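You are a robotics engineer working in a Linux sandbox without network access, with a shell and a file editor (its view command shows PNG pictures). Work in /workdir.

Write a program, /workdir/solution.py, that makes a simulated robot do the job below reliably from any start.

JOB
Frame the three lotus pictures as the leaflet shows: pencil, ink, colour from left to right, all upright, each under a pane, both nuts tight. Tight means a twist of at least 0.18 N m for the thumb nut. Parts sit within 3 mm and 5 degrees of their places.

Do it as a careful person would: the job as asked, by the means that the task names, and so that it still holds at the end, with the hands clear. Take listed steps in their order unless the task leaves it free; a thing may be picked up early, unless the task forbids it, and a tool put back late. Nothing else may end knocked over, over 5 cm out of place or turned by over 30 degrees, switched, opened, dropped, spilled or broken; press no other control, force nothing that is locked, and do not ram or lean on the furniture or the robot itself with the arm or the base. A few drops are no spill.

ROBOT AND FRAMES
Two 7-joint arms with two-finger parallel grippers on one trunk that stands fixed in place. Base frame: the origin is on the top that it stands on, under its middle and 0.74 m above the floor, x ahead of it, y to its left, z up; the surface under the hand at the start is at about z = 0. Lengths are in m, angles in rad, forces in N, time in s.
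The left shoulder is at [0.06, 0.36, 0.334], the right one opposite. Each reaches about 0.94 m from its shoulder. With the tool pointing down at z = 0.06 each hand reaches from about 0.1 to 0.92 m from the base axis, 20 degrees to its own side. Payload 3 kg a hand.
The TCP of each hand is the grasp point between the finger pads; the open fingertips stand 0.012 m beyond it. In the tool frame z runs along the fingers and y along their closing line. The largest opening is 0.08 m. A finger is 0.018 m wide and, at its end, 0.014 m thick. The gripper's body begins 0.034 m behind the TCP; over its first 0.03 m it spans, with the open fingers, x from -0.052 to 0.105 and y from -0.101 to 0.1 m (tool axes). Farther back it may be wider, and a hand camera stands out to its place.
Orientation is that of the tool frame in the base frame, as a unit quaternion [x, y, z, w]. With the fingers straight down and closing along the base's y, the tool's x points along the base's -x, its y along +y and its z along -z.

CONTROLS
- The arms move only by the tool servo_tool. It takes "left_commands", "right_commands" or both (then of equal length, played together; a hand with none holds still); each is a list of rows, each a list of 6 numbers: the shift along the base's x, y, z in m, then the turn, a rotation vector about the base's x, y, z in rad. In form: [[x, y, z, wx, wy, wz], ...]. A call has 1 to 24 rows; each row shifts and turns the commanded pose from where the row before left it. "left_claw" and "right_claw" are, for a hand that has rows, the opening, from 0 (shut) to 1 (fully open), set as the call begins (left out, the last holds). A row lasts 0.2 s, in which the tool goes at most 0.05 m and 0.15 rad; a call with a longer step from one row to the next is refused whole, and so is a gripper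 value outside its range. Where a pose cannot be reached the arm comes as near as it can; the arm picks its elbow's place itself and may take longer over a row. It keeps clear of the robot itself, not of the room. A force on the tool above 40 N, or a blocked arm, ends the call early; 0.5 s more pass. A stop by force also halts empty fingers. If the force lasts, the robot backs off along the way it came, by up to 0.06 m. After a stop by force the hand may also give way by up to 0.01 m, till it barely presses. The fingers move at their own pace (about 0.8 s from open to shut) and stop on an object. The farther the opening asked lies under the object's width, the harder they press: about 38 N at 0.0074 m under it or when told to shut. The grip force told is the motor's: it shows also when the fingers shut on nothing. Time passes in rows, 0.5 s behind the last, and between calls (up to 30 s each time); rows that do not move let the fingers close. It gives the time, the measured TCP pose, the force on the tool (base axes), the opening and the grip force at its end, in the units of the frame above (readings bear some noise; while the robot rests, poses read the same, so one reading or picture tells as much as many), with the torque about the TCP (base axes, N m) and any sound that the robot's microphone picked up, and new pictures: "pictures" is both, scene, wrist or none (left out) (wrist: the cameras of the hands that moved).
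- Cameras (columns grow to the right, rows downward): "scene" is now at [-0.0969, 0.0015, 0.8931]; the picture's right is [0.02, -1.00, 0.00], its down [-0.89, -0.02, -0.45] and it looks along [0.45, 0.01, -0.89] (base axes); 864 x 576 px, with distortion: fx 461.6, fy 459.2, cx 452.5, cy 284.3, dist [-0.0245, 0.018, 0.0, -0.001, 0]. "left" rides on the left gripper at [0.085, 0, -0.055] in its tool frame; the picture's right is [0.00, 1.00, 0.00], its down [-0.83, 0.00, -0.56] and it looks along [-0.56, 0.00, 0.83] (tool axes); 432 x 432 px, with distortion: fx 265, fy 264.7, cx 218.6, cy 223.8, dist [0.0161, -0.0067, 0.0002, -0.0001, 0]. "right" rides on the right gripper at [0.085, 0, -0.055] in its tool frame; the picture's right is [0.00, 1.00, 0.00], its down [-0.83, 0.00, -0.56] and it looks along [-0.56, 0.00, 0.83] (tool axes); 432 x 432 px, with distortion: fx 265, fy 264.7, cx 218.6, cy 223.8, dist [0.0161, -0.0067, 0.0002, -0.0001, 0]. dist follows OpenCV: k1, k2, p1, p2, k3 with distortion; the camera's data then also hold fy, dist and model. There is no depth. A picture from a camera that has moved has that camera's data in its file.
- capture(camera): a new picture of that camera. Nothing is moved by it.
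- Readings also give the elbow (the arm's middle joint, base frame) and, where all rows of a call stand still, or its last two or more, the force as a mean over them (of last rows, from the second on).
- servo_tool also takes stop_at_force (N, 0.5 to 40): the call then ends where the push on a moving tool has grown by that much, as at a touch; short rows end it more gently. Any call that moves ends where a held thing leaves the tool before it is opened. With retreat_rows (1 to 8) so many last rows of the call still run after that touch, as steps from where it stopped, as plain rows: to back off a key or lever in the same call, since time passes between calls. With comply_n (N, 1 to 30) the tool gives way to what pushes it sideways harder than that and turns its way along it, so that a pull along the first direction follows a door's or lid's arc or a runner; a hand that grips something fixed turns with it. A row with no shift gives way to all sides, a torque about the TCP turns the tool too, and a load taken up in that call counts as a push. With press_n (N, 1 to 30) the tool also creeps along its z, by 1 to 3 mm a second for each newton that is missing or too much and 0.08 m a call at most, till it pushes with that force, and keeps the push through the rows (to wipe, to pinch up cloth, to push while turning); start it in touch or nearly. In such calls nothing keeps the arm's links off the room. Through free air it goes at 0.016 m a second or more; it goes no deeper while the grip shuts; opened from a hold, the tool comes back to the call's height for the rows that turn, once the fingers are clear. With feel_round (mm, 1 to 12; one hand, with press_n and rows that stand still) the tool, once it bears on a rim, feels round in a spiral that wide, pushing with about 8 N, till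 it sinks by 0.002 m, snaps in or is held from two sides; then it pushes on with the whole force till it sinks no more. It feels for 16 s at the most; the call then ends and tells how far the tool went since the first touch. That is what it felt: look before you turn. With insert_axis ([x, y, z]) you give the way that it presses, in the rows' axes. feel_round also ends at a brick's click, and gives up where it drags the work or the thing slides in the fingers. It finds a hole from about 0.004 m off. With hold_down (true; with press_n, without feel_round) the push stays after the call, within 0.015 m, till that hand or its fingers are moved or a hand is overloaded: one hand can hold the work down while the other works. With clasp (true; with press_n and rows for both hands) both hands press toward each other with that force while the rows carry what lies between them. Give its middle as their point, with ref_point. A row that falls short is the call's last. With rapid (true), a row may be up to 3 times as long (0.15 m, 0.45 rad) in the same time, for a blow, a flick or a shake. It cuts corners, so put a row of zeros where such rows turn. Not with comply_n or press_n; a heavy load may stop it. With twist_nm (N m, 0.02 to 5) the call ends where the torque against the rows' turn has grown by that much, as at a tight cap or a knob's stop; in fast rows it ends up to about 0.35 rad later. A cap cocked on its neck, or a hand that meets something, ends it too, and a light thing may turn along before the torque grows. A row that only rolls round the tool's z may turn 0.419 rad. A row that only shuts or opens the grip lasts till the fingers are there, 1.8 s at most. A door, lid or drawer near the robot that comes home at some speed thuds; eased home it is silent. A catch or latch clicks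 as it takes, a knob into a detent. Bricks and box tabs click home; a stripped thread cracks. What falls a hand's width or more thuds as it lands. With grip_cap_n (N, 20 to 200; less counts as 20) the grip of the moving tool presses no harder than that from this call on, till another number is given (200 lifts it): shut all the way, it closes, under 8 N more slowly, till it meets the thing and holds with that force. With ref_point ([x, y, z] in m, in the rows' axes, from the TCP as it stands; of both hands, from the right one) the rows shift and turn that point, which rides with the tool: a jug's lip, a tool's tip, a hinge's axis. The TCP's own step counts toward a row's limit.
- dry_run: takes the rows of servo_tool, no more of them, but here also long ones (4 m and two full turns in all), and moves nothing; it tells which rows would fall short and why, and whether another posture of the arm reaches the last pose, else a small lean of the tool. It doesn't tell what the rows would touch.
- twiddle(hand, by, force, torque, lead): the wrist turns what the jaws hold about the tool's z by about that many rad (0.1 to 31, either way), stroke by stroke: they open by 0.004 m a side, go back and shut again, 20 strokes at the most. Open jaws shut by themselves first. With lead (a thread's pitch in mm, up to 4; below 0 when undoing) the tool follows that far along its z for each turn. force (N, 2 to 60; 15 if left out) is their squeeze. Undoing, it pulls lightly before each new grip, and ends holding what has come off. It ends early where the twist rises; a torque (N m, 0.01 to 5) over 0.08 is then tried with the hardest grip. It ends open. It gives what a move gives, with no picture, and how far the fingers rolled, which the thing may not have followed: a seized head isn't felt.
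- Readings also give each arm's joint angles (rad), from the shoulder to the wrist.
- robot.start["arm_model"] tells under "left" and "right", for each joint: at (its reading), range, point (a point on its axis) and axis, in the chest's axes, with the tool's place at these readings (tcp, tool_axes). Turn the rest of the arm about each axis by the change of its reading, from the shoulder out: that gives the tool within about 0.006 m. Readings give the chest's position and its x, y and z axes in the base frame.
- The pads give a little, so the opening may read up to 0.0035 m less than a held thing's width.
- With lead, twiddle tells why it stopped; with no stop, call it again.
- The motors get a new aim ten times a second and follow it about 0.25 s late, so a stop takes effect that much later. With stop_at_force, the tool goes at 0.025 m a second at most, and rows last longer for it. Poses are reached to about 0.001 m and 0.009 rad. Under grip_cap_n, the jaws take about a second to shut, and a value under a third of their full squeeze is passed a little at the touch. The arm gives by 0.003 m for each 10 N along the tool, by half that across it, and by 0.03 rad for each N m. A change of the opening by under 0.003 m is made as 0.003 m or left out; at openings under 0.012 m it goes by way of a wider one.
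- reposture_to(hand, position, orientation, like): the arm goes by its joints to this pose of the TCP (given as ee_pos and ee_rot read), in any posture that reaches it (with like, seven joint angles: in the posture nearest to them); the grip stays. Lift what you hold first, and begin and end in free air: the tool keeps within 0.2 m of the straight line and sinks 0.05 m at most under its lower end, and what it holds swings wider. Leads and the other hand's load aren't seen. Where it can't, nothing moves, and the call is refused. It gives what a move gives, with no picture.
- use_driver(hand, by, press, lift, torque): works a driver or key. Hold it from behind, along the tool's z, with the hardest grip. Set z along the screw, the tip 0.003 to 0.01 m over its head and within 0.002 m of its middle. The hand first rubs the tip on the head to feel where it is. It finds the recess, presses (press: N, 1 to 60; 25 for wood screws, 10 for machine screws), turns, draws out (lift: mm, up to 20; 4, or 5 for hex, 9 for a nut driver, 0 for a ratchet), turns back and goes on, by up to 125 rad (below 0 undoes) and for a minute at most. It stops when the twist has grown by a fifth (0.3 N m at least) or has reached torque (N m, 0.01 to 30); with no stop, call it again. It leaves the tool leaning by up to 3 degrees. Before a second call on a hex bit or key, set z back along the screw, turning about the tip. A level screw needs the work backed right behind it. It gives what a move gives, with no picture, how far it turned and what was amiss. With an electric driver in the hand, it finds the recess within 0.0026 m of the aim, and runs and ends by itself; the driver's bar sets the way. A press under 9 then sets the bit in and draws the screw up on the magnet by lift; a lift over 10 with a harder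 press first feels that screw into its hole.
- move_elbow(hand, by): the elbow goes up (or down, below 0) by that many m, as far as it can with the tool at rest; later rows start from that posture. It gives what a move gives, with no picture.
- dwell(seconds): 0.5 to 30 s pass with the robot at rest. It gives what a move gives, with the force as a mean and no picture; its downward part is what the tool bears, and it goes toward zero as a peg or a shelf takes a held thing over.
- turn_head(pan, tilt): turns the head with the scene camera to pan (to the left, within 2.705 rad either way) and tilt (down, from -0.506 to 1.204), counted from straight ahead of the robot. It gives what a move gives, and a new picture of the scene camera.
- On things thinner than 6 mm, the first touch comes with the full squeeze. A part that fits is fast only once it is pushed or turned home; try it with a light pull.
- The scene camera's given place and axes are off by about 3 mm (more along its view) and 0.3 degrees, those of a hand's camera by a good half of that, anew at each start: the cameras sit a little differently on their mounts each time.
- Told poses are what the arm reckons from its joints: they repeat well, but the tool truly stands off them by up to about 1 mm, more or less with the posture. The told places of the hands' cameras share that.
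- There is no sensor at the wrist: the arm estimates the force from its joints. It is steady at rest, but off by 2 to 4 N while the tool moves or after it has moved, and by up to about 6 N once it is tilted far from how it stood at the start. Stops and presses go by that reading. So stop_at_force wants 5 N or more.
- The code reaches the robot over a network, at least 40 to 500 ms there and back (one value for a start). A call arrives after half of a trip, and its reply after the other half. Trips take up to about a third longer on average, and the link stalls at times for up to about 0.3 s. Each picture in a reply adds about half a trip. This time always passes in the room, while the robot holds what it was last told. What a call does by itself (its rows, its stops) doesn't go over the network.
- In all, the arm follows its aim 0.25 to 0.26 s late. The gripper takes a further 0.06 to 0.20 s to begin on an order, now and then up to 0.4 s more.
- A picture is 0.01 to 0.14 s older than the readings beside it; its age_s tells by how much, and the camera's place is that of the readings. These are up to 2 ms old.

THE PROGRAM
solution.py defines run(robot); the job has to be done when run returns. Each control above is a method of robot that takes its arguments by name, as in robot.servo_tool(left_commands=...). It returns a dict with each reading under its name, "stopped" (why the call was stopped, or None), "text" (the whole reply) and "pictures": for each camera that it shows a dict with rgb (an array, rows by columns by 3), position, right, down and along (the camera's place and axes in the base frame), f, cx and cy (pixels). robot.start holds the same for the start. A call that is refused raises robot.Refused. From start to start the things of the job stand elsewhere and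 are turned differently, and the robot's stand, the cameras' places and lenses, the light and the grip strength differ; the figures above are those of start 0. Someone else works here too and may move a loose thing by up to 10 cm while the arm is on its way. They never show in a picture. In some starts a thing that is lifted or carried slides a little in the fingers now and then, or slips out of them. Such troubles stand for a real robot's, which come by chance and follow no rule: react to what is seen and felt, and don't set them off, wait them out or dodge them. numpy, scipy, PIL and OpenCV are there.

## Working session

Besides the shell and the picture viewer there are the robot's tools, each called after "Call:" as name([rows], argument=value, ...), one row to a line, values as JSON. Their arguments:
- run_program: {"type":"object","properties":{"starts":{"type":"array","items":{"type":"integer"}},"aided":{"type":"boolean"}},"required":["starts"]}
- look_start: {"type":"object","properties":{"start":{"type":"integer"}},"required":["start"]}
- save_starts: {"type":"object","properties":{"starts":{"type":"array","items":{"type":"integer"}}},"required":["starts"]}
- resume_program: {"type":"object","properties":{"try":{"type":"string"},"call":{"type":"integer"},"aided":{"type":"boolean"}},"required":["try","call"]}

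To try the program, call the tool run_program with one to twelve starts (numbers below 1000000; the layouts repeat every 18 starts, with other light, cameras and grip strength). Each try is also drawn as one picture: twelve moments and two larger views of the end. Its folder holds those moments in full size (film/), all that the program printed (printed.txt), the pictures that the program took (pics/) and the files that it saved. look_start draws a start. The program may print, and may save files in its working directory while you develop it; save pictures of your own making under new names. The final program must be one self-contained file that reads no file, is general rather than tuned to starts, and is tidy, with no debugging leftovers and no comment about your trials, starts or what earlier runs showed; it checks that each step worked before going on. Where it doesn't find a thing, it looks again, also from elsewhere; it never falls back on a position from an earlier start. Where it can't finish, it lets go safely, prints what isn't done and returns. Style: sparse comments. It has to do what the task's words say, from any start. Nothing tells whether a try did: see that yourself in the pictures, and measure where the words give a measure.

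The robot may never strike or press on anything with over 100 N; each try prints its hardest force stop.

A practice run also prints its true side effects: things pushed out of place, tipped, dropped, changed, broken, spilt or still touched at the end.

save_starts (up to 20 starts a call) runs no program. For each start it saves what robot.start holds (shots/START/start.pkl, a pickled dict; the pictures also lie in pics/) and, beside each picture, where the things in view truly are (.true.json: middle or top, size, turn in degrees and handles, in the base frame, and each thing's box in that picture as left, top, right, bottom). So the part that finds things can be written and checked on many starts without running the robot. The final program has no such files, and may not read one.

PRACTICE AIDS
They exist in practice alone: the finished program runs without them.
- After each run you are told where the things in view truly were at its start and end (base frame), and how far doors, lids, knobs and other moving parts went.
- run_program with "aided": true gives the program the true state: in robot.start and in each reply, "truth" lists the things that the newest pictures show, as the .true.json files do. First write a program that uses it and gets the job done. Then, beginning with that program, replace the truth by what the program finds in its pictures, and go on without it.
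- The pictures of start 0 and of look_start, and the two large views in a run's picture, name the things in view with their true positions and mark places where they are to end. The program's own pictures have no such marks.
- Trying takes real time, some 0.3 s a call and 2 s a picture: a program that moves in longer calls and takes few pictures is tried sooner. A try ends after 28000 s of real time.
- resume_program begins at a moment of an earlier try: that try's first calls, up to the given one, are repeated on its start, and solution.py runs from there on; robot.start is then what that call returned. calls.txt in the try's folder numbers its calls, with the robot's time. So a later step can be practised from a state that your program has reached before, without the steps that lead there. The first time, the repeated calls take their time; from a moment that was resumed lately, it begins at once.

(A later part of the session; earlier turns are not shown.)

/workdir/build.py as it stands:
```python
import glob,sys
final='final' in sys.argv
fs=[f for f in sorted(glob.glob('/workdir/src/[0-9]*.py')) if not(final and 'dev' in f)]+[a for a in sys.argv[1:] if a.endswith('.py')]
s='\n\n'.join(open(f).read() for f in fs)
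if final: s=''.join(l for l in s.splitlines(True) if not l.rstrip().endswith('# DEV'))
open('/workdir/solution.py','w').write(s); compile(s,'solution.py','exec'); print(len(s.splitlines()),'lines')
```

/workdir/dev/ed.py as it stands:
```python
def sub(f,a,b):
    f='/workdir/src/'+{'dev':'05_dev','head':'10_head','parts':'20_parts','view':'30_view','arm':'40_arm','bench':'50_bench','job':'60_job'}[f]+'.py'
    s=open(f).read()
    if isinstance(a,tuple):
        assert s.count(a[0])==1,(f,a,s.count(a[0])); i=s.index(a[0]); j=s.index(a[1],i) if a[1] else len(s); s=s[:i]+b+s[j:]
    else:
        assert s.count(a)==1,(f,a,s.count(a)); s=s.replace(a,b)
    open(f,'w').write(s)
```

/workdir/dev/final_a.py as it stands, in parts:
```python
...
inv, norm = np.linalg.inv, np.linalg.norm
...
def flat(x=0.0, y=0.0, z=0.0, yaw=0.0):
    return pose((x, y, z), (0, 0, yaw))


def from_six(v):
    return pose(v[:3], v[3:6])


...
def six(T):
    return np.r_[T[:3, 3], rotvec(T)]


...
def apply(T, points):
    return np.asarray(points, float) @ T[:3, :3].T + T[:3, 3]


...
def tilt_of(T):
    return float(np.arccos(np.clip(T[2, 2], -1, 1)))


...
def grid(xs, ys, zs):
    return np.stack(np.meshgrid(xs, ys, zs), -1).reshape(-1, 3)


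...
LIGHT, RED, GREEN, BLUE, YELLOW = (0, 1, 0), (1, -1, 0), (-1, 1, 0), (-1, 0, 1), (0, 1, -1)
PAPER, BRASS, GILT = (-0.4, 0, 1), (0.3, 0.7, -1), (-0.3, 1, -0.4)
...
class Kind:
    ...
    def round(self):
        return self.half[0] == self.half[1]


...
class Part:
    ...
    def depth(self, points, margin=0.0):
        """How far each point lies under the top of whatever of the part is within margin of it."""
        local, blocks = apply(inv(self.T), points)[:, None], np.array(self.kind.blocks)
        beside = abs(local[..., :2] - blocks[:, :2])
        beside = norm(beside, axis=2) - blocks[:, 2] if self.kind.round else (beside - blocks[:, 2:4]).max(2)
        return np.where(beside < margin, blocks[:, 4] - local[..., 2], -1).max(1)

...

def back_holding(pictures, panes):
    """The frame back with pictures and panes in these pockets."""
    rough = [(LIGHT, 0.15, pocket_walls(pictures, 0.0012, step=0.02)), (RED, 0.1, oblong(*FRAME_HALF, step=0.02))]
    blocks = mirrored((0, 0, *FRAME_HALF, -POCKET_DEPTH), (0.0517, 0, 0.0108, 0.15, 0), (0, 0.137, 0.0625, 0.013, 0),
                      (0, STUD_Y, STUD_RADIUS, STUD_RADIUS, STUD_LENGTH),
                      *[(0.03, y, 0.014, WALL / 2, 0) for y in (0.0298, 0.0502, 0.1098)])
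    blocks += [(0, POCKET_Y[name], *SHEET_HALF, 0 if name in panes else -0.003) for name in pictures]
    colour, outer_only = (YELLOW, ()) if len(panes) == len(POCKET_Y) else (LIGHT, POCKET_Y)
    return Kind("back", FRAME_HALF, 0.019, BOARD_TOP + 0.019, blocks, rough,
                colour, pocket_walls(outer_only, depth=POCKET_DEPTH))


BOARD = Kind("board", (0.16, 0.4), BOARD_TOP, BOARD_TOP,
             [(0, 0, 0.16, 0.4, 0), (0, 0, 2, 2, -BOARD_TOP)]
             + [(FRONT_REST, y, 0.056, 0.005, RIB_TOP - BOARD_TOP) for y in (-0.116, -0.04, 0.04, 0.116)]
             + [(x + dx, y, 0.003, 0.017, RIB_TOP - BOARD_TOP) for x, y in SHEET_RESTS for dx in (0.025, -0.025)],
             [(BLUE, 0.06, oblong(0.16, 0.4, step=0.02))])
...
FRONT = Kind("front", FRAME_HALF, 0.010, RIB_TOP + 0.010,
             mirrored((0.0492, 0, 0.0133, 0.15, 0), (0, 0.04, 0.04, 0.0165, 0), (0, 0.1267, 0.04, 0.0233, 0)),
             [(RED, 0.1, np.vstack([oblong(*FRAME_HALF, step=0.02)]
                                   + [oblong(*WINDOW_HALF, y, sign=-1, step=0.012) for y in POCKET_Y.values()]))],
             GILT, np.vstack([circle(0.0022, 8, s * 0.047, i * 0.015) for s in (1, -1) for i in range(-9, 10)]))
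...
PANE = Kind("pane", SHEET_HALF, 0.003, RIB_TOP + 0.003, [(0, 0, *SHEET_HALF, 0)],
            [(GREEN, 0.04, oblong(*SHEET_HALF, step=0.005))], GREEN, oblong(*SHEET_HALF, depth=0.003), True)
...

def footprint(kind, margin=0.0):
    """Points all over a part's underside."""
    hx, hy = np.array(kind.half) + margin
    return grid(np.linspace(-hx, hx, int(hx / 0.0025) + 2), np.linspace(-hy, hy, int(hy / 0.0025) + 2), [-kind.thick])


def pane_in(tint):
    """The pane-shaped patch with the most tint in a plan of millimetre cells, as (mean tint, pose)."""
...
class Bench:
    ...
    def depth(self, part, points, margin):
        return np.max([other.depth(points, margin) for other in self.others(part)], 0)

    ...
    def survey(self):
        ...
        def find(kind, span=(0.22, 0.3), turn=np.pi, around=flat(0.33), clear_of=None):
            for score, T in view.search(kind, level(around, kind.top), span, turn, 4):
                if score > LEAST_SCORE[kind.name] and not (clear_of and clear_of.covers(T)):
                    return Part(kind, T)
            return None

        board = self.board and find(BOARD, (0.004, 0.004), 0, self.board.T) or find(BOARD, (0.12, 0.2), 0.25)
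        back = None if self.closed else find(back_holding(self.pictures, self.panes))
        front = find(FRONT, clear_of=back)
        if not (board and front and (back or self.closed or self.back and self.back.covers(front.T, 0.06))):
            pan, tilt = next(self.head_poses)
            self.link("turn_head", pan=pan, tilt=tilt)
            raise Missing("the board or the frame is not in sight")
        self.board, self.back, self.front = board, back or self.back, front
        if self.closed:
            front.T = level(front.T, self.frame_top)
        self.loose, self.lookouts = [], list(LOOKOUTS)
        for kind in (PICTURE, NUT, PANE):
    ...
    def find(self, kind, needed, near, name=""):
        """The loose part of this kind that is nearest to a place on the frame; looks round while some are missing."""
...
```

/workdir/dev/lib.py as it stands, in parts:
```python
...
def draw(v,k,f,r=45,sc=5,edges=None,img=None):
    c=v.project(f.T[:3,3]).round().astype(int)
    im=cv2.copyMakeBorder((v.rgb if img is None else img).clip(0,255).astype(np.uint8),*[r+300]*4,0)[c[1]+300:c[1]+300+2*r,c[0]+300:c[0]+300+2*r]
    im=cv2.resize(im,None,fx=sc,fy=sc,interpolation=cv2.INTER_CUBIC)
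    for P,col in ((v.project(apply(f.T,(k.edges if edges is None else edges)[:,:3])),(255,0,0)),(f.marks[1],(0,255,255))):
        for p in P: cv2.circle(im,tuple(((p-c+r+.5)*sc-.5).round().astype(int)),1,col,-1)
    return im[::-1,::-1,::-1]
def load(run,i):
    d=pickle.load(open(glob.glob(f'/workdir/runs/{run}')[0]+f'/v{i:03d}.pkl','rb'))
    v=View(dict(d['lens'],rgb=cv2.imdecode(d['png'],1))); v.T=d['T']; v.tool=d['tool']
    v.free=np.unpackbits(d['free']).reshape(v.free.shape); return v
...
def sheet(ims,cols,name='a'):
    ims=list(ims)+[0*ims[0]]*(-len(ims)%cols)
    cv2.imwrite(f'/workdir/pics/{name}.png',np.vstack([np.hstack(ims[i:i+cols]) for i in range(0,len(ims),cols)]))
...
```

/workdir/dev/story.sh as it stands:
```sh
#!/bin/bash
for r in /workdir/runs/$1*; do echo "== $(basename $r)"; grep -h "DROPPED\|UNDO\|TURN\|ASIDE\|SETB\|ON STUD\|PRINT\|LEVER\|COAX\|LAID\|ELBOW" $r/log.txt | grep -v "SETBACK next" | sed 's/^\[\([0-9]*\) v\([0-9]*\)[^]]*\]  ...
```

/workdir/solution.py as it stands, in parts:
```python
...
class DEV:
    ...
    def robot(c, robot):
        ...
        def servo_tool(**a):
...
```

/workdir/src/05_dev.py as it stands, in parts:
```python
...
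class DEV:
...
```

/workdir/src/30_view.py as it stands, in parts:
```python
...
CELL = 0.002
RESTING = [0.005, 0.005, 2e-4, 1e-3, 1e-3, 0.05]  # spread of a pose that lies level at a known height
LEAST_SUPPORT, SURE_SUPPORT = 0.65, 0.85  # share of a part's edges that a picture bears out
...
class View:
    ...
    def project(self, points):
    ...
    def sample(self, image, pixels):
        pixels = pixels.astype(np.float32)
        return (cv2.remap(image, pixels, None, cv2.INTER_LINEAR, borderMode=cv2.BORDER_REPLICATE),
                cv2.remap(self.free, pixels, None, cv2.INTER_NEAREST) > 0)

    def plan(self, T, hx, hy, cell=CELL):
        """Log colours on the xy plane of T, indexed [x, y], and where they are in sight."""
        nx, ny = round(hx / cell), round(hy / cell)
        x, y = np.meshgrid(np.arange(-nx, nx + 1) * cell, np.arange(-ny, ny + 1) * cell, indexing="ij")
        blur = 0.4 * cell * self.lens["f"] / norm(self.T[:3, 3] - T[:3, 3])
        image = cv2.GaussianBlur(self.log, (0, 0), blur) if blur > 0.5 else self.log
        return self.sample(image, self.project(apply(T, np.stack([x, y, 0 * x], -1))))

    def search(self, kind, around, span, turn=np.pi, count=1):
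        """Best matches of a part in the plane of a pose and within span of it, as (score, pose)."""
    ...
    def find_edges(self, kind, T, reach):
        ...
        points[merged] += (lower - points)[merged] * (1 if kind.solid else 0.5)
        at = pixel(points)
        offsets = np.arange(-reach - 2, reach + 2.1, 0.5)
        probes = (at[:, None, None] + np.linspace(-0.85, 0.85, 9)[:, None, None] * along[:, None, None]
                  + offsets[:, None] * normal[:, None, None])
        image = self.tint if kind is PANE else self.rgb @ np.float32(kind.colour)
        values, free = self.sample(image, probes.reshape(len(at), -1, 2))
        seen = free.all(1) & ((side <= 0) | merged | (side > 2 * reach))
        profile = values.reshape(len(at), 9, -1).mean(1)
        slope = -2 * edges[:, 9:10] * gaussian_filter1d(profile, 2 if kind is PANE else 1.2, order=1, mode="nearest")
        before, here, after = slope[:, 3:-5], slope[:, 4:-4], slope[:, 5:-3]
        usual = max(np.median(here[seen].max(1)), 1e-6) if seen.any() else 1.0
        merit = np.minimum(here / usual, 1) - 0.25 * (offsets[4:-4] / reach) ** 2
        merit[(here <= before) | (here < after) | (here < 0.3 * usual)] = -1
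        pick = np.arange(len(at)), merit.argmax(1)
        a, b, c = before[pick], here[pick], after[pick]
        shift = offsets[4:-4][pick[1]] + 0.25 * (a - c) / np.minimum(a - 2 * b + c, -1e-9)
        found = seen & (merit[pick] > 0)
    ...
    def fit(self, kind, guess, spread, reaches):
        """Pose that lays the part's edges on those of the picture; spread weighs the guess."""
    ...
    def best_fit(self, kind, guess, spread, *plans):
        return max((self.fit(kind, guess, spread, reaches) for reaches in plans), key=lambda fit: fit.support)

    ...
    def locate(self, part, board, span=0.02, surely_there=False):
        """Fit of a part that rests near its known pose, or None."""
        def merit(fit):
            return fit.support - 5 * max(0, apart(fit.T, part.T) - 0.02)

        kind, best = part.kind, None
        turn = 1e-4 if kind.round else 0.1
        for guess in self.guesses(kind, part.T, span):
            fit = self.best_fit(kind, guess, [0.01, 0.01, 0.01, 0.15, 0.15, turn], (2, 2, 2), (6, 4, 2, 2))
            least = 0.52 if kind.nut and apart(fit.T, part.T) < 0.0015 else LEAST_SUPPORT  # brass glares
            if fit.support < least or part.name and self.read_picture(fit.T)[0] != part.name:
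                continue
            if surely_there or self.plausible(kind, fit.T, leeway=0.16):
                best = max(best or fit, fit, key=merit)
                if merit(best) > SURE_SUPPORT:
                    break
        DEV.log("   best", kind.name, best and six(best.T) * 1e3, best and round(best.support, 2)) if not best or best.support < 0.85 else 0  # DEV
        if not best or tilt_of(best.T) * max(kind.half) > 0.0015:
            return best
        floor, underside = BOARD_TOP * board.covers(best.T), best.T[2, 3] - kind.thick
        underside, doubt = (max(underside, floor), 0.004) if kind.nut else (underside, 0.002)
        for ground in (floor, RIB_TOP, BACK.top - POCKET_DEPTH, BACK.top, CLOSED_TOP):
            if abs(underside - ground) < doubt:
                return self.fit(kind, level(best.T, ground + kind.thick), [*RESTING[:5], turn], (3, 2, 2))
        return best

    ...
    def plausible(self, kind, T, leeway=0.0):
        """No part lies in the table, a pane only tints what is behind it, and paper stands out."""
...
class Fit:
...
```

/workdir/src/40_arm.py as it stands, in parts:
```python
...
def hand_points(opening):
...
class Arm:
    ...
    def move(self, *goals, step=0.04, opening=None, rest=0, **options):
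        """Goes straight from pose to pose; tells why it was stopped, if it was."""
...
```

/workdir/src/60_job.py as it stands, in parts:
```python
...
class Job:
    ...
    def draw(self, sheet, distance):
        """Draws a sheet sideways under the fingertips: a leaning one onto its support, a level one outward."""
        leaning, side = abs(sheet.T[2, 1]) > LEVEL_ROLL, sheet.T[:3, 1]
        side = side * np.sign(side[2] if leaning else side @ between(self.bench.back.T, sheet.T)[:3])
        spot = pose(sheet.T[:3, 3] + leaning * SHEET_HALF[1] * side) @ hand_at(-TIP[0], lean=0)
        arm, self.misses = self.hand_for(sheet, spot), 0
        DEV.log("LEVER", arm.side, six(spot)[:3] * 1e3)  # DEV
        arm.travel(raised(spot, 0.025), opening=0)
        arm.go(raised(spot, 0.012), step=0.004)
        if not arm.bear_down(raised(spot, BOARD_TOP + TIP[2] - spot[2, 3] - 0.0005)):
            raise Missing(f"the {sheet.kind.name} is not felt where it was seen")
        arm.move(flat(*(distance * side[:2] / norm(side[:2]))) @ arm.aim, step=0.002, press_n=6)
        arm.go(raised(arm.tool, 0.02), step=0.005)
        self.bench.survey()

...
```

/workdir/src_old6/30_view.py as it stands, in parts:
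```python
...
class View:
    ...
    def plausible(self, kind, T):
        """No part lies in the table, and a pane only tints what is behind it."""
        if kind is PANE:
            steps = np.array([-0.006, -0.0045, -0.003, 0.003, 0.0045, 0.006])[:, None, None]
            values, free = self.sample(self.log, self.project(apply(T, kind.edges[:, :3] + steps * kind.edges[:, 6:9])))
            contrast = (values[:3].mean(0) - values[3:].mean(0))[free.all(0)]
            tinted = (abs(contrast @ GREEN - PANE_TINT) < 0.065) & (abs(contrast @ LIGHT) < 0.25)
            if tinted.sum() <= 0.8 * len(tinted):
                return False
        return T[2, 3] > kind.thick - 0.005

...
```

```bash
cd /workdir && dev/story.sh 060 | cut -c1-700; grep -v "reposture\|hop" runs/060_start103/log.txt | awk '/LAID ink picture/{f=1} f' | cut -c1-170 | head -90
```

```text
== 060_start101
LAID pencil picture slip@103 LAID ink picture LAID colour picture LAID pencil pane LAID ink pane LAID colour pane ASIDE nut 

== 060_start102
LAID pencil picture LAID ink picture slip@132 LAID colour picture LAID pencil pane LAID ink pane LAID colour pane slip@311 ASIDE front ASIDE nut 

== 060_start103
LAID pencil picture LAID ink picture slip@144 LAID colour picture LEVER <187v30 board or the frame is not in sight> <193v31 board or the frame is not in sight> <199v32 board or the frame is not in sight> <205v33 board or the frame is not in sight> <211v34 board or the frame is not in sight> <217v35 board or the frame is not in sight> <223v36 board or the frame is not in sight> <229v37 board or the frame is not in sight> <235v38 board or the frame is not in sight> <241v39 board or the frame is not in sight> <247v40 board or the frame is not in sight> <253v41 board or the frame is not in sight> <259v42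 board or the frame is not in sight> <265v43 board or the frame is not in sight> <271v44 boar

== 060_start104
LAID pencil picture LAID ink picture LAID colour picture LAID pencil pane LAID ink pane LAID colour pane ASIDE nut 

== 060_start105
ASIDE back LAID pencil picture LAID ink picture LAID colour picture <187v31 pane is not where it was> LAID pencil pane LAID ink pane LAID colour pane ASIDE nut <370v53 nut is not where it was> 

== 060_start106
LAID pencil picture LAID ink picture LAID colour picture LAID pencil pane slip@206 LAID ink pane LAID colour pane ASIDE nut ASIDE nut 

== 060_start107
LAID pencil picture LAID ink picture LAID colour picture LAID pencil pane LAID ink pane LAID colour pane ASIDE nut ASIDE nut 

== 060_start108
ASIDE front LAID pencil picture LAID ink picture LAID colour picture LAID pencil pane LAID ink pane LAID colour pane ASIDE nut ASIDE nut 

== 060_start109
ASIDE front LAID pencil picture LAID ink picture LAID colour picture LAID pencil pane LAID ink pane LAID colour pane ASIDE nut <373v50 grip missed the nut> 

== 060_start37
ASIDE front LAID pencil picture LAID ink picture LAID colour picture LAID pencil pane LAID ink pane LAID colour pane ASIDE nut slip@341 ASIDE nut <380v56 nut is not where it was> ASIDE nut 

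== 060_start89
LAID pencil picture LAID ink picture LAID colour picture LAID pencil pane LAID ink pane LAID colour pane ASIDE nut ASIDE nut 

== 060_start90
ASIDE front LAID pencil picture LAID ink picture LAID colour picture slip@204 LAID pencil pane LAID ink pane LAID colour pane ASIDE nut ASIDE nut 

[113 v21 169s] LAID ink picture
[117 v22 174s]   sight left picture [266.16 152.57  19.09   0.01  -0.02   0.99] moved [ 0.1   1.86  0.09  0.01 -0.02 -8.3 ] 1.00
[117 v22 174s] BRING picture colour left
[119 v23 176s]   sight left picture [265.93 152.35  19.03   0.01  -0.02  -0.58] moved [-0.24 -0.22 -0.07 -0.   -0.   -1.57] 1.00
[122 v23 182s]   at grip [-0.95  0.05 -0.53] [ -2.78   0.    11.   500.     0.  ] 0.068 0.0
[123 v23 184s]   shut 541 17.3
[127 v24 191s]   hold [ 0.38  0.08  0.22 -0.61  1.54  0.3 ] 1.00 21
[127 v24 191s]   frame again [ 0.05 -0.2   0.07 -0.12  0.14 -0.96] 1.00 36
[133 v24 201s]     servo_tool left [ 262.3 -140.5   36.7] F [-0.3, 0.3, 1.2] [-0.07 -0.26  0.  ] w 0.0541 stopped in row 8 (left hand): the force on the tool changed by a
[134 v24 203s]   seated picture [ 0.08 -0.24  2.35 -0.61  1.51  0.2 ]
[137 v25 206s]   hold [ 0.02 -0.01 -1.93  1.29 -1.77  0.49] 1.00 29
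[137 v25 206s]   frame again [ 0.16  0.01 -0.02  0.03 -0.05  0.29] 1.00 36
[144 v25 216s]     servo_tool left [ 262.3 -140.1   45. ] F [-0.4, -0.9, 0.4] [ 0.07 -0.18  0.1 ] w 0.0461 stopped in row 5 (left hand): the held thing left the tool; the
[144 v25 216s] SETBACK the picture slipped out of the fingers
[144 v25 216s]   fell [ 266.19 -140.09   24.01    0.04    0.08    0.21]
[152 v26 225s]   sight left picture [ 265.79 -140.08   23.9    -0.      0.04    2.31] moved [-0.4   0.   -0.11 -0.04 -0.05  2.1 ] 1.00
[152 v26 225s]   off picture 0.3310103144721077 [-0.12 -0.11 -0.13 -0.12]
[155 v26 234s]     servo_tool left [ 294.8 -140.7   39.4] F [-0.7, -0.7, 1.5] [ 0.13 -0.19  0.  ] w 0.0198 stopped in row 15 (left hand): the force on the tool changed by
[159 v26 241s]     servo_tool left [ 239.  -140.1   39.1] F [-0.5, 1.5, 2.5] [-0.03 -0.24 -0.04] w 0.0195 stopped in row 14 (left hand): the force on the tool changed by 
[161 v26 243s]   proud [ 0.2 -0.1]
[161 v26 243s] LAID colour picture
[168 v27 254s]    best pane [ 396.91 -276.93    7.54  287.87 -212.82    7.42] 0.73
[168 v27 254s]   sight right pane [ 396.91 -276.93    7.54  287.87 -212.82    7.42] moved [  -1.12   -0.85  -10.46  288.85 -211.48   -1.77] 0.73
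[172 v28 260s]    best pane None None
[176 v29 265s]    best pane None None
[176 v29 265s] LEVER right [ 395.88 -250.56   27.67]
[179 v29 278s]     servo_tool right [ 396.1 -250.7   30.5] F [0.1, 0.6, 2.4] [-0.32  0.02  0.1 ] w 0.0006 stopped in row 12 (right hand): the force on the tool changed by
[181 v29 285s]     servo_tool right [ 393.9 -205.4   21.1] F [-0.8, -0.2, 1.2] [-0.07 -0.24 -0.11] w 0.0 
[186 v30 292s]   scene board 0.49 (352 -62 0)
[186 v30 292s]   scene back 0.56 (262 -60 1)
[186 v30 292s]   scene front 0.58 (204 70 16)
[186 v30 292s]   scene front 0.43 (264 -62 1)
[186 v30 292s]   scene front 0.38 (178 154 16)
[186 v30 292s]   scene front 0.35 (226 2 18)
[187 v30 295s]     turn_head right [ 420.5 -379.3  360. ] F [-0.2, -0.4, 0.3] [-0.03 -0.11  0.04] w 0.08 
[187 v30 295s] SETBACK the board or the frame is not in sight
[192 v31 299s]   scene board 0.45 (352 -62 0)
[192 v31 299s]   scene back 0.59 (262 -60 1)
[192 v31 299s]   scene front 0.54 (200 78 16)
[192 v31 299s]   scene front 0.44 (262 -60 1)
[192 v31 299s]   scene front 0.39 (178 154 16)
[192 v31 299s]   scene front 0.34 (232 4 16)
[193 v31 302s]     turn_head right [ 420.5 -379.3  360. ] F [-0.3, -0.2, 0.2] [-0.04 -0.11  0.03] w 0.08 
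[193 v31 302s] SETBACK the board or the frame is not in sight
[198 v32 306s]   scene board 0.46 (350 -60 0)
[198 v32 306s]   scene back 0.56 (262 -58 1)
[198 v32 306s]   scene front 0.56 (204 72 16)
[198 v32 306s]   scene front 0.42 (262 -60 1)
[198 v32 306s]   scene front 0.37 (180 150 16)
[198 v32 306s]   scene front 0.36 (226 4 18)
[199 v32 309s]     turn_head right [ 420.5 -379.3  360. ] F [-0.4, -0.2, 0.2] [-0.04 -0.12  0.04] w 0.08 
[199 v32 309s] SETBACK the board or the frame is not in sight
[204 v33 312s]   scene board 0.51 (350 -64 0)
[204 v33 312s]   scene back 0.57 (262 -58 1)
[204 v33 312s]   scene front 0.58 (204 72 16)
[204 v33 312s]   scene front 0.42 (264 -60 0)
[204 v33 312s]   scene front 0.39 (180 148 16)
[204 v33 312s]   scene front 0.37 (232 4 16)
[205 v33 316s]     turn_head right [ 420.5 -379.3  360. ] F [-0.4, -0.3, 0.2] [-0.02 -0.13  0.05] w 0.08 
[205 v33 316s] SETBACK the board or the frame is not in sight
[210 v34 319s]   scene board 0.42 (352 -66 0)
[210 v34 319s]   scene back 0.55 (262 -58 1)
[210 v34 319s]   scene front 0.55 (202 72 16)
[210 v34 319s]   scene front 0.44 (262 -60 1)
[210 v34 319s]   scene front 0.37 (180 150 15)
[210 v34 319s]   scene front 0.35 (226 4 18)
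[211 v34 322s]     turn_head right [ 420.5 -379.3  360. ] F [-0.4, -0.3, 0.2] [-0.03 -0.12  0.03] w 0.08 
[211 v34 322s] SETBACK the board or the frame is not in sight
[216 v35 326s]   scene board 0.46 (352 -62 0)
[216 v35 326s]   scene back 0.58 (262 -58 1)
[216 v35 326s]   scene front 0.54 (202 70 16)
[216 v35 326s]   scene front 0.42 (262 -62 1)
[216 v35 326s]   scene front 0.39 (178 154 16)
[216 v35 326s]   scene front 0.34 (226 2 18)
[217 v35 329s]     turn_head right [ 420.5 -379.3  360. ] F [-0.3, -0.4, 0.0] [-0.02 -0.11  0.03] w 0.08 
[217 v35 329s] SETBACK the board or the frame is not in sight
[222 v36 332s]   scene board 0.44 (350 -62 0)
[222 v36 332s]   scene back 0.58 (262 -58 1)
[222 v36 332s]   scene front 0.57 (202 72 16)
[222 v36 332s]   scene front 0.43 (262 -60 1)
[222 v36 332s]   scene front 0.38 (180 150 16)
[222 v36 332s]   scene front 0.35 (228 4 19)
[223 v36 336s]     turn_head right [ 420.5 -379.3  360. ] F [-0.3, -0.5, 0.3] [-0.02 -0.12  0.03] w 0.08 
[223 v36 336s] SETBACK the board or the frame is not in sight
[228 v37 339s]   scene board 0.52 (350 -64 0)
[228 v37 339s]   scene back 0.58 (262 -60 1)
[228 v37 339s]   scene front 0.56 (204 70 16)
[228 v37 339s]   scene front 0.43 (264 -62 1)
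[228 v37 339s]   scene front 0.37 (226 2 18)
[228 v37 339s]   scene front 0.37 (180 148 16)
```

View /workdir/runs/060_start103/film.png

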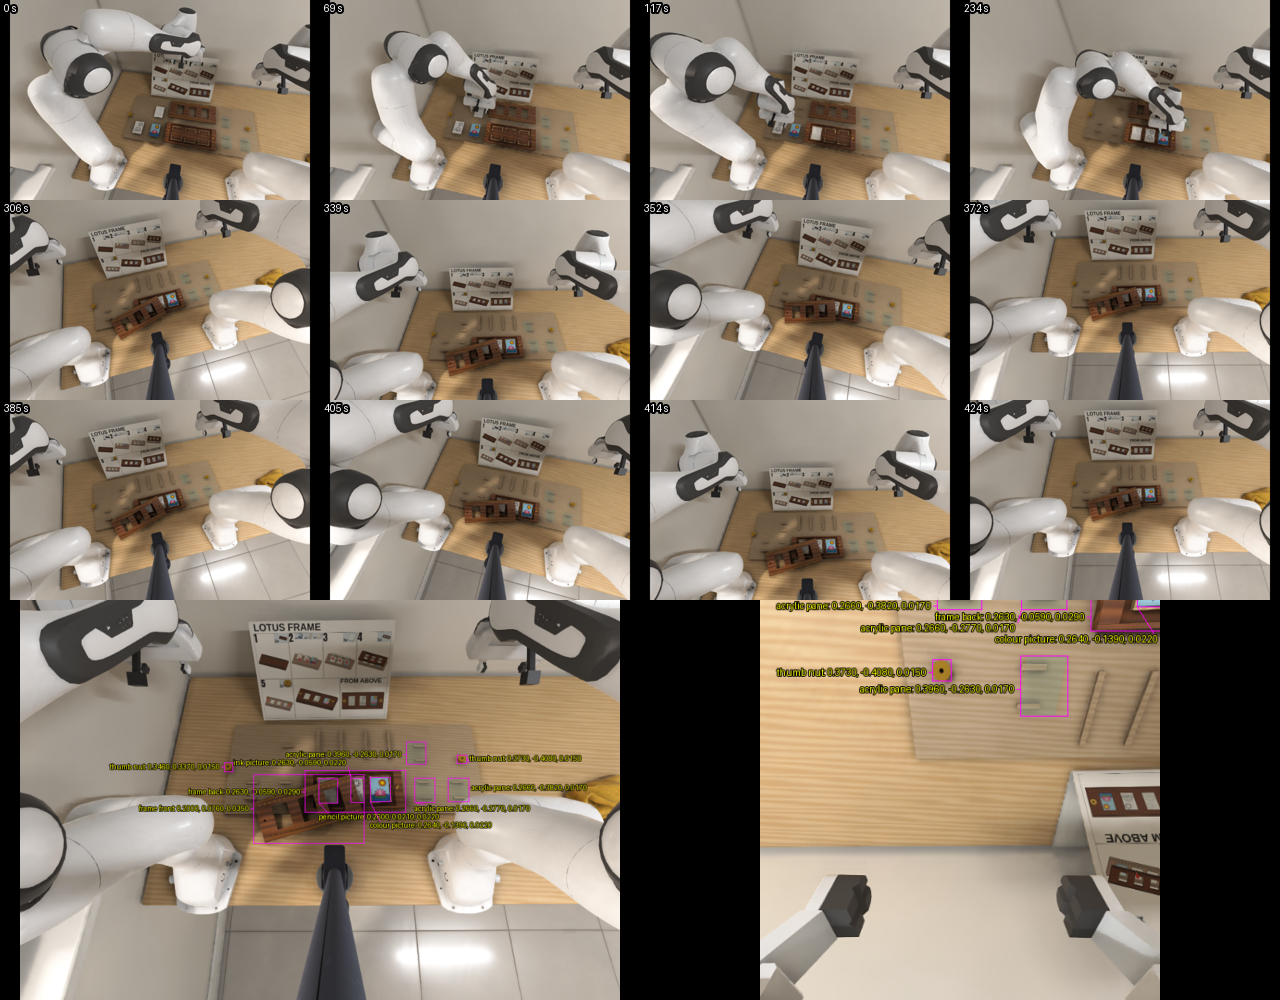

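```bash
cd /workdir/dev && cat > t_p103.py <<'E'
from lib import *
ims=[];tints=[]
T=flat(0.396,-0.278,0.018)
for i in (27,28,29):
    v=load('060_start103',i)
    f=v.best_fit(PANE,T,[0.01,0.01,0.01,0.15,0.15,0.1],(2,2,2),(6,4,2,2))
    g=v.best_fit(PANE,T,RESTING,(2,2,2),(6,4,2,2))
    print(i,six(f.T)*1e3,f.support,v.plausible(PANE,f.T,0.16),six(g.T)*1e3,g.support,v.plausible(PANE,g.T,0.16), v.search(PANE,T,(0.045,0.045),0.25)[0][0])
    steps = np.array([-0.006, -0.0045, -0.003, 0.003, 0.0045, 0.006])[:, None, None]
    pixels = v.project(apply(g.T, PANE.edges[:, :3] + steps * PANE.edges[:, 6:9]))
    values, free = v.sample(np.dstack([v.tint, v.log @ np.float32([LIGHT, PAPER]).T]), pixels)
    d=(values[:3].mean(0) - values[3:].mean(0))[free.all(0)].T
    print(d[0]);print(d[1])
    ims.append(draw(v,PANE,g,r=100,sc=2)); tints.append(draw(v,PANE,g,r=100,sc=2,img=np.dstack([(v.tint+0.35)*600]*3)))
sheet(ims+tints,3,'p103')
E
python t_p103.py
```

```text
27 [ 397.76 -276.91    7.47  226.5   -54.81    4.59] 0.6666666666666666 True [ 395.96 -278.     18.      0.01   -0.01    4.61] 0.3333333333333333 True 0.4927752912044525
[0.04 0.11 0.11 0.11 0.12 0.11 0.11 0.11 0.11 0.11 0.12 0.12 0.11 0.11 0.11 0.11 0.11 0.11 0.11 0.12 0.11 0.1  0.05 0.04 0.11 0.12 0.11 0.06 0.07 0.01 0.   0.   0.   0.07 0.   0.   0.04 0.   0.
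 0.   0.01 0.07 0.   0.04]
[ 0.01 -0.01 -0.03 -0.03 -0.03 -0.02 -0.01  0.01  0.04  0.02  0.04 -0.03  0.03  0.05  0.02  0.05  0.01  0.02  0.01 -0.06  0.01  0.04 -0.02 -0.03 -0.06 -0.06 -0.06 -0.06 -0.05 -0.02 -0.    0.   -0.03
 -0.01 -0.01 -0.    0.01  0.02 -0.01  0.02 -0.01 -0.   -0.    0.01]
28 [ 399.66 -275.8     4.24  209.67  101.87    9.48] 0.46153846153846156 True [ 395.76 -278.     18.01    0.01    0.      8.72] 0.2222222222222222 False 0.45117563009262085
[0.   0.07 0.11 0.11 0.11 0.11 0.11 0.11 0.08 0.11 0.11 0.11 0.11 0.11 0.1  0.1  0.   0.11 0.11 0.1  0.11 0.   0.   0.   0.07 0.04 0.04 0.04 0.04 0.   0.   0.   0.   0.03 0.   0.   0.   0.   0.
 0.   0.   0.07 0.   0.  ]
[ 0.02 -0.01 -0.03 -0.03 -0.04 -0.03 -0.02  0.    0.03  0.02  0.02 -0.04  0.04  0.05  0.02  0.05  0.01  0.02 -0.   -0.06 -0.    0.04 -0.01 -0.01 -0.05 -0.05 -0.04 -0.03 -0.02  0.   -0.    0.   -0.01
 -0.02  0.   -0.    0.01  0.   -0.    0.   -0.02 -0.02 -0.    0.  ]
29 [ 396.05 -279.47   18.34  162.69   54.82   40.63] 0.2777777777777778 False [ 396.35 -279.13   18.      0.     -0.     39.89] 0.2222222222222222 False 0.4593575894832611
[0.   0.02 0.09 0.11 0.12 0.12 0.12 0.12 0.04 0.07 0.12 0.12 0.11 0.   0.   0.1  0.   0.04 0.12 0.13 0.12 0.   0.   0.   0.02 0.03 0.03 0.04 0.04 0.   0.   0.   0.   0.   0.   0.   0.   0.   0.
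 0.   0.   0.   0.   0.  ]
[ 0.03  0.06  0.06  0.06  0.06  0.05  0.05  0.07  0.09  0.01  0.01 -0.05  0.03  0.07  0.02  0.04  0.01  0.01 -0.02 -0.15 -0.    0.05 -0.   -0.   -0.01 -0.02 -0.02 -0.03 -0.02 -0.    0.    0.    0.
  0.    0.    0.   -0.    0.01  0.    0.02  0.   -0.01  0.   -0.  ]
```

View /workdir/pics/p103.png

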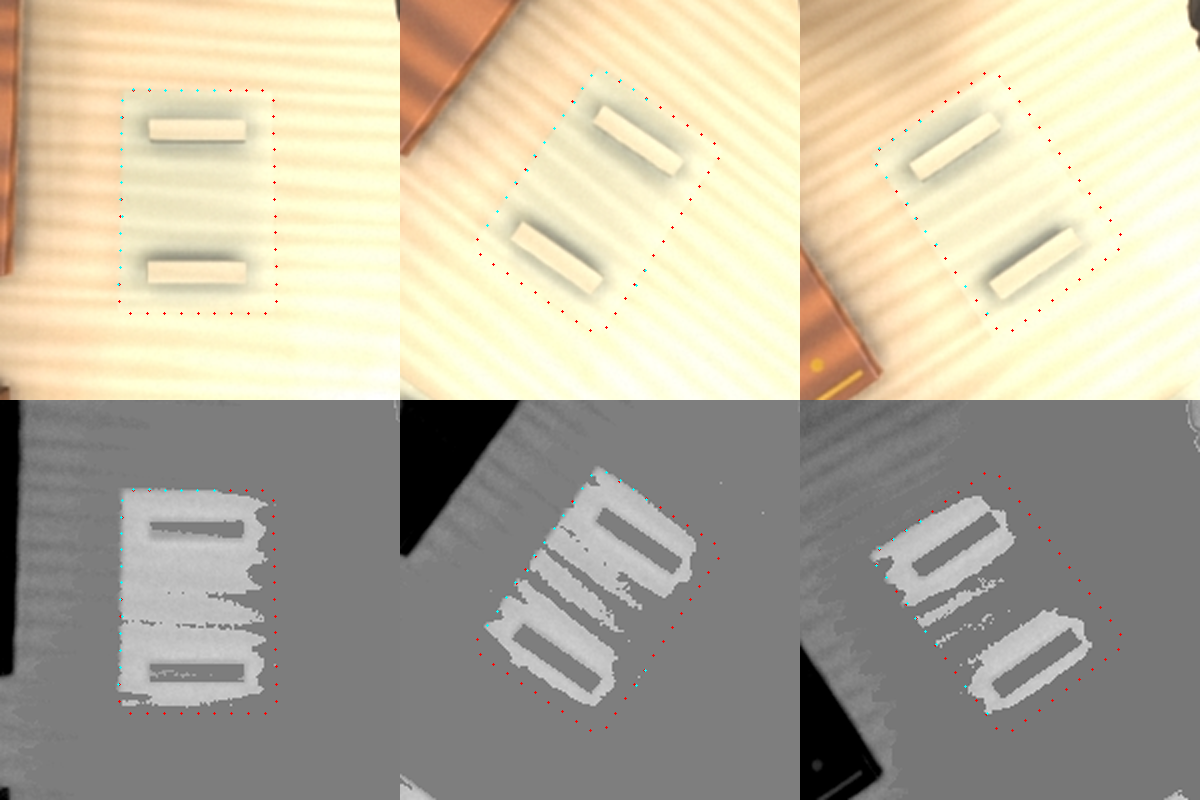

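```bash
cd /workdir && cp solution.py dev/dev_060.py && sed -n 176,187p runs/060_start103/calls.txt | tr '\n' ';'; grep "^\[18[0-5]" runs/060_start103/log.txt | cut -c1-400; cat > dev/x_peek.py <<'E'
def run(robot):
    s = robot.capture(camera='scene')
    print(s['right_ee_pos'], [(t['name'], t['centre'],t['yaw'],t['tilt'],t['foot_top_z']) for t in s['truth'] if 'frame ' in t['name'] or 'pane' in t['name']])
    for row in [(0,0,0.005)]*4+[(0,0,0.03)]*2:
        s = robot.servo_tool(right_commands=[[*row,0,0,0]], pictures='both')
        print(s['right_ee_pos'], s['right_ft_force'], s['stopped'], [(t['centre'],t['yaw'],t['tilt'],t['foot_top_z']) for t in s['truth'] if 'front' in t['name']])
E
python build.py dev/x_peek.py
```

```text
176 265.6 s capture;177 274.0 s servo_tool;178 275.4 s servo_tool;179 278.4 s servo_tool;180 279.9 s servo_tool;181 285.1 s servo_tool;182 287.0 s servo_tool;183 288.1 s servo_tool;184 290.2 s reposture_to;185 292.4 s servo_tool;186 292.6 s capture;187 295.4 s turn_head;[181 v29 285s]     servo_tool right [ 393.9 -205.4   21.1] F [-0.8, -0.2, 1.2] [-0.07 -0.24 -0.11] w 0.0 
[184 v29 290s]     reposture_to right [ 419.7 -380.5  360. ] F [0.3, 1.6, -1.2] [-0.06 -0.61  0.01  2.58 -0.    1.17 -0.06] w 0.0 
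1569 lines
```

Call:
resume_program(try="060_start103", call=181, aided=true)

```text
start 103: the program crashed; ended at 286 s after 1 calls; force stops 0; side effects: frame board is still touched; picture: runs/061_start103/film.png
truly, at the start (base frame, m): frame back middle [0.266, -0.063, 0.029], turned -90.0 degrees; pencil picture middle [0.396, 0.152, 0.017], turned -90.0 degrees; acrylic pane middle [0.396, -0.278, 0.017], turned -90.0 degrees; ink picture middle [0.266, 0.257, 0.017], turned -90.0 degrees; acrylic pane middle [0.266, -0.383, 0.017], turned -90.0 degrees; colour picture middle [0.266, 0.152, 0.017], turned -90.0 degrees; acrylic pane middle [0.266, -0.278, 0.017], turned -90.0 degrees; frame front middle [0.431, -0.063, 0.02], turned -90.0 degrees; thumb nut middle [0.346, 0.336, 0.015], turned -167.0 degrees; thumb nut middle [0.373, -0.409, 0.015], turned 132.0 degrees; framing leaflet middle [0.631, 0.033, 0.133], turned -89.0 degrees; framing board middle [0.351, -0.063, 0.008], turned -90.0 degrees
truly, at the end (base frame, m): frame back middle [0.263, -0.059, 0.029], turned -89.0 degrees; pencil picture middle [0.26, 0.021, 0.022], turned -88.0 degrees; acrylic pane middle [0.396, -0.263, 0.017], turned -90.0 degrees; ink picture middle [0.263, -0.059, 0.022], turned -88.0 degrees; acrylic pane middle [0.266, -0.382, 0.017], turned -90.0 degrees; colour picture middle [0.264, -0.139, 0.022], turned -88.0 degrees; acrylic pane middle [0.266, -0.277, 0.017], turned -90.0 degrees; frame front middle [0.2, 0.076, 0.035], turned -75.0 degrees; thumb nut middle [0.346, 0.337, 0.015], turned -167.0 degrees; thumb nut middle [0.373, -0.408, 0.015], turned 132.0 degrees; framing board middle [0.351, -0.062, 0.008], turned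 -90.0 degrees; framing leaflet middle [0.631, 0.033, 0.133], turned -89.0 degrees
Traceback (most recent call last):
  File "solution.py", line 1566, in run
    print(s['right_ee_pos'], [(t['name'], t['centre'],t['yaw'],t['tilt'],t['foot_top_z']) for t in s['truth'] if 'frame ' in t['name'] or 'pane' in t['name']])
          ~^^^^^^^^^^^^^^^^
KeyError: 'right_ee_pos'
```

```bash
cd /workdir/dev && cp -r ../src ../src_old9 && python - <<'E'
from lib import *
T=flat(0.396,-0.278,0.018)
W=from_six(np.array([396.91,-276.93,7.54,287.87,-212.82,7.42])/1e3)
for i,P in ((27,T),(27,W),(28,T),(29,T)):
    v=load('060_start103',i)
    for d in (0.002,0.004):
        red,_=v.sample(v.rgb[...,0],v.project(apply(P,PANE.edges[None,:,:3]-d*PANE.edges[:,6:9])))
        print(i,d,red[0].astype(int))
v=load('060_start103',27)
for x in (-0.01,0.0,0.035):
  px=v.project(apply(T,grid([x],np.arange(-0.036,0.037,0.003),[0])))[None]
  print(v.sample(v.rgb,px)[0][0].astype(int).T)
E
ls ../shots | wc -l; ls; grep -n "def plausible" -A14 ../src/30_view.py
```

```text
27 0.002 [255 253 247 242 240 235 232 234 233 239 230 233 230 242 236 232 245 237 242 241 238 248 250 253 251 251 251 253 253 255 255 255 255 254 254 254 253 255 254 255 254 254 255 254]
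27 0.004 [251 241 231 229 224 225 228 230 236 236 227 225 228 240 236 235 244 236 237 232 235 248 248 248 245 244 245 250 251 255 253 253 254 250 255 254 250 254 253 255 252 246 255 251]
27 0.002 [248 241 237 235 235 233 232 235 235 236 230 232 229 240 238 232 245 238 242 236 237 253 248 249 243 241 240 240 237 235 245 239 240 239 246 255 249 255 251 254 248 247 253 248]
27 0.004 [243 233 221 221 220 222 227 229 235 235 226 224 226 239 237 236 244 235 238 228 230 253 254 251 232 224 220 215 215 218 235 234 234 230 244 254 246 255 248 253 241 234 245 243]
28 0.002 [254 254 251 248 246 241 243 244 242 246 237 240 235 245 243 242 252 244 247 249 244 253 253 254 255 253 252 255 253 255 254 255 255 254 254 254 254 254 254 255 255 255 254 255]
28 0.004 [255 249 241 235 235 236 238 239 243 243 233 230 231 245 243 241 252 244 245 242 238 254 254 254 248 251 255 254 255 255 255 255 254 253 254 255 254 255 254 254 254 252 254 255]
29 0.002 [254 255 252 248 244 241 243 242 243 251 243 244 242 252 252 247 254 252 254 253 249 254 255 254 254 254 254 254 255 255 255 254 255 255 255 254 254 253 254 254 255 255 254 255]
29 0.004 [254 253 241 237 233 235 236 241 248 247 239 237 240 254 251 249 253 249 253 244 246 253 253 254 255 254 255 253 254 254 254 254 254 254 254 255 255 254 254 254 254 255 254 254]
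[[255 255 255 255 255 255 253 251 250 251 247 249 249 249 248 247 246 245 244 244 239 246 254 253 253]
 [255 255 253 251 255 249 247 244 242 244 241 243 244 242 242 240 239 239 237 236 231 232 221 221 221]
 [215 214 212 212 218 213 211 208 208 209 206 207 208 206 206 205 204 202 200 199 195 195 178 177 178]]
[[255 254 254 254 254 254 253 254 251 249 246 245 243 240 239 239 236 237 236 234 234 237 249 249 251]
 [247 248 248 253 254 251 247 248 245 241 239 238 235 233 231 231 229 229 228 227 227 222 214 215 215]
 [204 205 206 217 217 213 210 210 209 205 201 201 200 196 195 194 193 193 191 188 188 183 170 170 171]]
[[254 252 253 250 248 244 238 229 224 221 221 219 219 220 219 222 223 226 230 234 240 239 254 255 255]
 [239 233 233 233 240 236 229 222 217 215 214 212 213 213 213 216 217 220 223 228 233 227 223 229 229]
 [195 188 188 190 201 199 193 187 181 182 182 180 180 180 181 184 184 187 190 195 199 192 185 190 190]]
18
ba.py
base.py
dev_060.py
e1.py
e2.py
e3.py
e4.py
e5.py
e6.py
e7.py
e8.py
e9.py
ed.py
ev.sh
final_a.py
geo.py
kin.py
lg.sh
lib.py
mont.py
moves.py
nuts.sh
papers.pkl
phantom.py
show.py
solution_dev_033.py
story.sh
t.py
t1.py
t2.py
t3.py
t4.py
t5.py
t6.py
t7.py
t8.py
t9.py
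t_fit.py
t_front.py
t_front2.py
t_front3.py
t_front4.py
t_nut.py
t_p103.py
t_scene.py
tints.pkl
vis0.py
whips.py
x_drop.py
x_edge.py
x_elbow.py
x_flip.py
x_head.py
x_nut.py
x_peek.py
x_quiet.py
x_spoil.py
x_swing.py
x_undo.py
x_zone.py
229:    def plausible(self, kind, T, leeway=0.0):
230-        """No part lies in the table, a pane only tints what is behind it, and paper stands out."""
231-        if kind.sheet:
232-            steps = np.array([-0.006, -0.0045, -0.003, 0.003, 0.0045, 0.006])[:, None, None]
233-            pixels = self.project(apply(T, kind.edges[:, :3] + steps * kind.edges[:, 6:9]))
234-            values, free = self.sample(np.dstack([self.tint, self.log @ np.float32([LIGHT, PAPER]).T]), pixels)
235-            tint, light, paper = (values[:3].mean(0) - values[3:].mean(0))[free.all(0)].T
236-            tests = (abs(tint - PANE_TINT) < 0.065) & (light > -0.25) & (light < 0.4), paper > 0.4
237-            tinted, pale = np.sum(tests, 1) / max(len(tint), 1)
238-            if not (tinted > 0.8 - leeway if kind is PANE else tinted < 0.5 < pale + leeway):
239-                return False
240-        return T[2, 3] > kind.thick - 0.005
241-
242-    def read_picture(self, T):
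243-        """Which lotus picture lies at T, and its pose with x toward the sun."""
```

```bash
cd /workdir/dev && python - <<'E'
from ed import sub
sub('view', """    def plan(self, T, hx, hy, cell=CELL):
""", """    def burnt_out(self, T):
        \"\"\"Which edge pieces of a pane at T lie in light too bright to show a tint.\"\"\"
        inside = apply(T, PANE.edges[None, :, :3] - 0.002 * PANE.edges[:, 6:9])
        return self.sample(self.rgb, self.project(inside))[0][0, :, 0] > 246

    def plan(self, T, hx, hy, cell=CELL):
""")
sub('view', """        profile = values.reshape(len(at), 9, -1).mean(1)
""", """        if kind is PANE:
            seen &= ~self.burnt_out(T)
        profile = values.reshape(len(at), 9, -1).mean(1)
""")
sub('view', """                continue
            if surely_there or self.plausible(kind, fit.T, leeway=0.16):
""", """                continue
            sunk = kind.sheet and board.depth(apply(fit.T, footprint(kind)), -0.015).max() > 0.006
            if not sunk and (surely_there or self.plausible(kind, fit.T, leeway=0.16)):
""")
sub('view', """        if not best or tilt_of(best.T) * max(kind.half) > 0.0015:
""", """        if kind is PANE and not best and self.burnt_out(part.T).mean() > 0.4:
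            return Fit(kind, part.T, LEAST_SUPPORT / 2, ())  # this picture cannot tell; the grip will
        if not best or tilt_of(best.T) * max(kind.half) > 0.0015:
""")
sub('view', """            tint, light, paper = (values[:3].mean(0) - values[3:].mean(0))[free.all(0)].T
""", """            telling = free.all(0) & ~(self.burnt_out(T) & (kind is PANE))
            tint, light, paper = (values[:3].mean(0) - values[3:].mean(0))[telling].T
""")
sub('view', "np.sum(tests, 1) / max(len(tint), 1)", "np.sum(tests, 1) / max(len(tint), len(telling) / 3)")
fp='''def footprint(kind, margin=0.0):
    """Points all over a part's underside."""
    hx, hy = np.array(kind.half) + margin
    return grid(np.linspace(-hx, hx, int(hx / 0.0025) + 2), np.linspace(-hy, hy, int(hy / 0.0025) + 2), [-kind.thick])


'''
sub('bench', fp, '')
sub('parts', "def back_holding(pictures, panes):\n", fp+"def back_holding(pictures, panes):\n")
sub('bench', "front = find(FRONT, clear_of=back)\n", "front = find(FRONT, clear_of=back) or find(FRONT)\n")
sub('job', """        arm.move(flat(*(distance * side[:2] / norm(side[:2]))) @ arm.aim, step=0.002, press_n=6)
""", """        path = [flat(*(d * side[:2] / norm(side[:2]))) for d in np.linspace(0, distance, 10)]
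        depths = np.array([self.bench.depth(sheet, apply(T @ arm.tool, hand_points(0)), 0.002).max() for T in path])
        free = np.cumprod(depths < max(depths[0], 0) + 0.002).sum()
        arm.move(path[free - 1] @ arm.aim, step=0.002, press_n=6)
""")
E
cat > t_p103b.py <<'E'
from lib import *
board=Part(BOARD,flat(0.351,-0.063,0.008))
rng=np.random.default_rng(0)
DEV.log=lambda *a:0
for i in (27,28,29):
    v=load('060_start103',i)
    for k in range(5):
        T=flat(0.396+rng.normal()*0.002,-0.278+rng.normal()*0.002,0.018,rng.normal()*0.02)
        t=time.time(); f=v.locate(Part(PANE,T),board,0.045)
        print(i,six(T)*1e3,f and (six(f.T)*1e3,round(f.support,2)),'%.1f'%(time.time()-t))
E
python t_p103b.py; grep -c LEVER ../runs/0[3-6]*/log.txt | grep -v ":0" | tr '\n' ' '
```

```text
27 [ 396.25 -278.26   18.      0.      0.     12.81] (array([ 395.67, -278.14,   17.85,   64.95,  -14.21,    2.43]), 0.86) 0.0
27 [ 396.21 -279.07   18.      0.      0.      7.23] (array([ 395.63, -278.15,   17.91,   64.85,  -15.34,    2.22]), 0.86) 0.0
27 [ 398.61 -276.11   18.      0.      0.    -14.07] (array([ 397.82, -277.28,   11.62,   59.17,    4.08,    6.39]), 0.9) 0.0
27 [ 393.47 -279.25   18.      0.      0.      0.83] (array([ 395.34, -278.24,   18.59,   63.94,  -22.97,    0.95]), 0.86) 0.0
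27 [ 391.35 -278.44   18.      0.      0.    -24.92] (array([ 395.08, -278.29,   19.  ,   62.95,  -33.33,   -0.53]), 0.86) 0.0
28 [ 394.54 -279.09   18.      0.      0.     -6.33] (array([ 394.35, -278.32,   17.98,  158.55,  -18.65,  -10.27]), 1.0) 0.0
28 [ 396.82 -275.91   18.      0.      0.     -2.57] (array([ 412.98, -276.46,   11.  ,   -0.  ,   -0.  ,    2.3 ]), 0.88) 0.1
28 [ 398.73 -279.33   18.      0.      0.      7.03] (array([ 412.98, -276.46,   11.  ,   -0.  ,   -0.  ,    2.32]), 0.88) 0.1
28 [ 397.81 -277.81   18.      0.      0.    -14.87] (array([ 412.98, -276.46,   11.  ,   -0.  ,   -0.  ,    2.31]), 0.88) 0.1
28 [ 394.16 -278.92   18.      0.      0.      4.4 ] (array([ 394.34, -278.34,   18.07,  160.36,  -17.15,   -9.39]), 1.0) 0.0
29 [ 393.98 -278.42   18.      0.      0.     -3.18] (array([ 393.98, -278.42,   18.  ,    0.  ,    0.  ,   -3.18]), 0.33) 1.6
29 [ 397.08 -277.57   18.      0.      0.      7.11] (array([ 397.08, -277.57,   18.  ,    0.  ,    0.  ,    7.11]), 0.33) 1.6
29 [ 394.69 -278.26   18.      0.      0.     15.68] (array([ 394.69, -278.26,   18.  ,    0.  ,    0.  ,   15.68]), 0.33) 1.5
29 [ 398.99 -280.52   18.      0.      0.     30.28] (array([ 398.99, -280.52,   18.  ,    0.  ,    0.  ,   30.28]), 0.33) 1.5
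29 [ 398.69 -276.44   18.      0.      0.      5.29] (array([ 398.69, -276.44,   18.  ,    0.  ,    0.  ,    5.29]), 0.33) 1.6
../runs/038_start27/log.txt:1 ../runs/039_start27/log.txt:1 ../runs/039_start28/log.txt:2 ../runs/040_start0/log.txt:1 ../runs/040_start31/log.txt:2 ../runs/040_start4/log.txt:2 ../runs/041_start36/log.txt:1 ../runs/041_start37/log.txt:3 ../runs/041_start38/log.txt:1 ../runs/049_start52/log.txt:1 ../runs/051_start61/log.txt:1 ../runs/056_start85/log.txt:1 ../runs/060_start103/log.txt:1 
```

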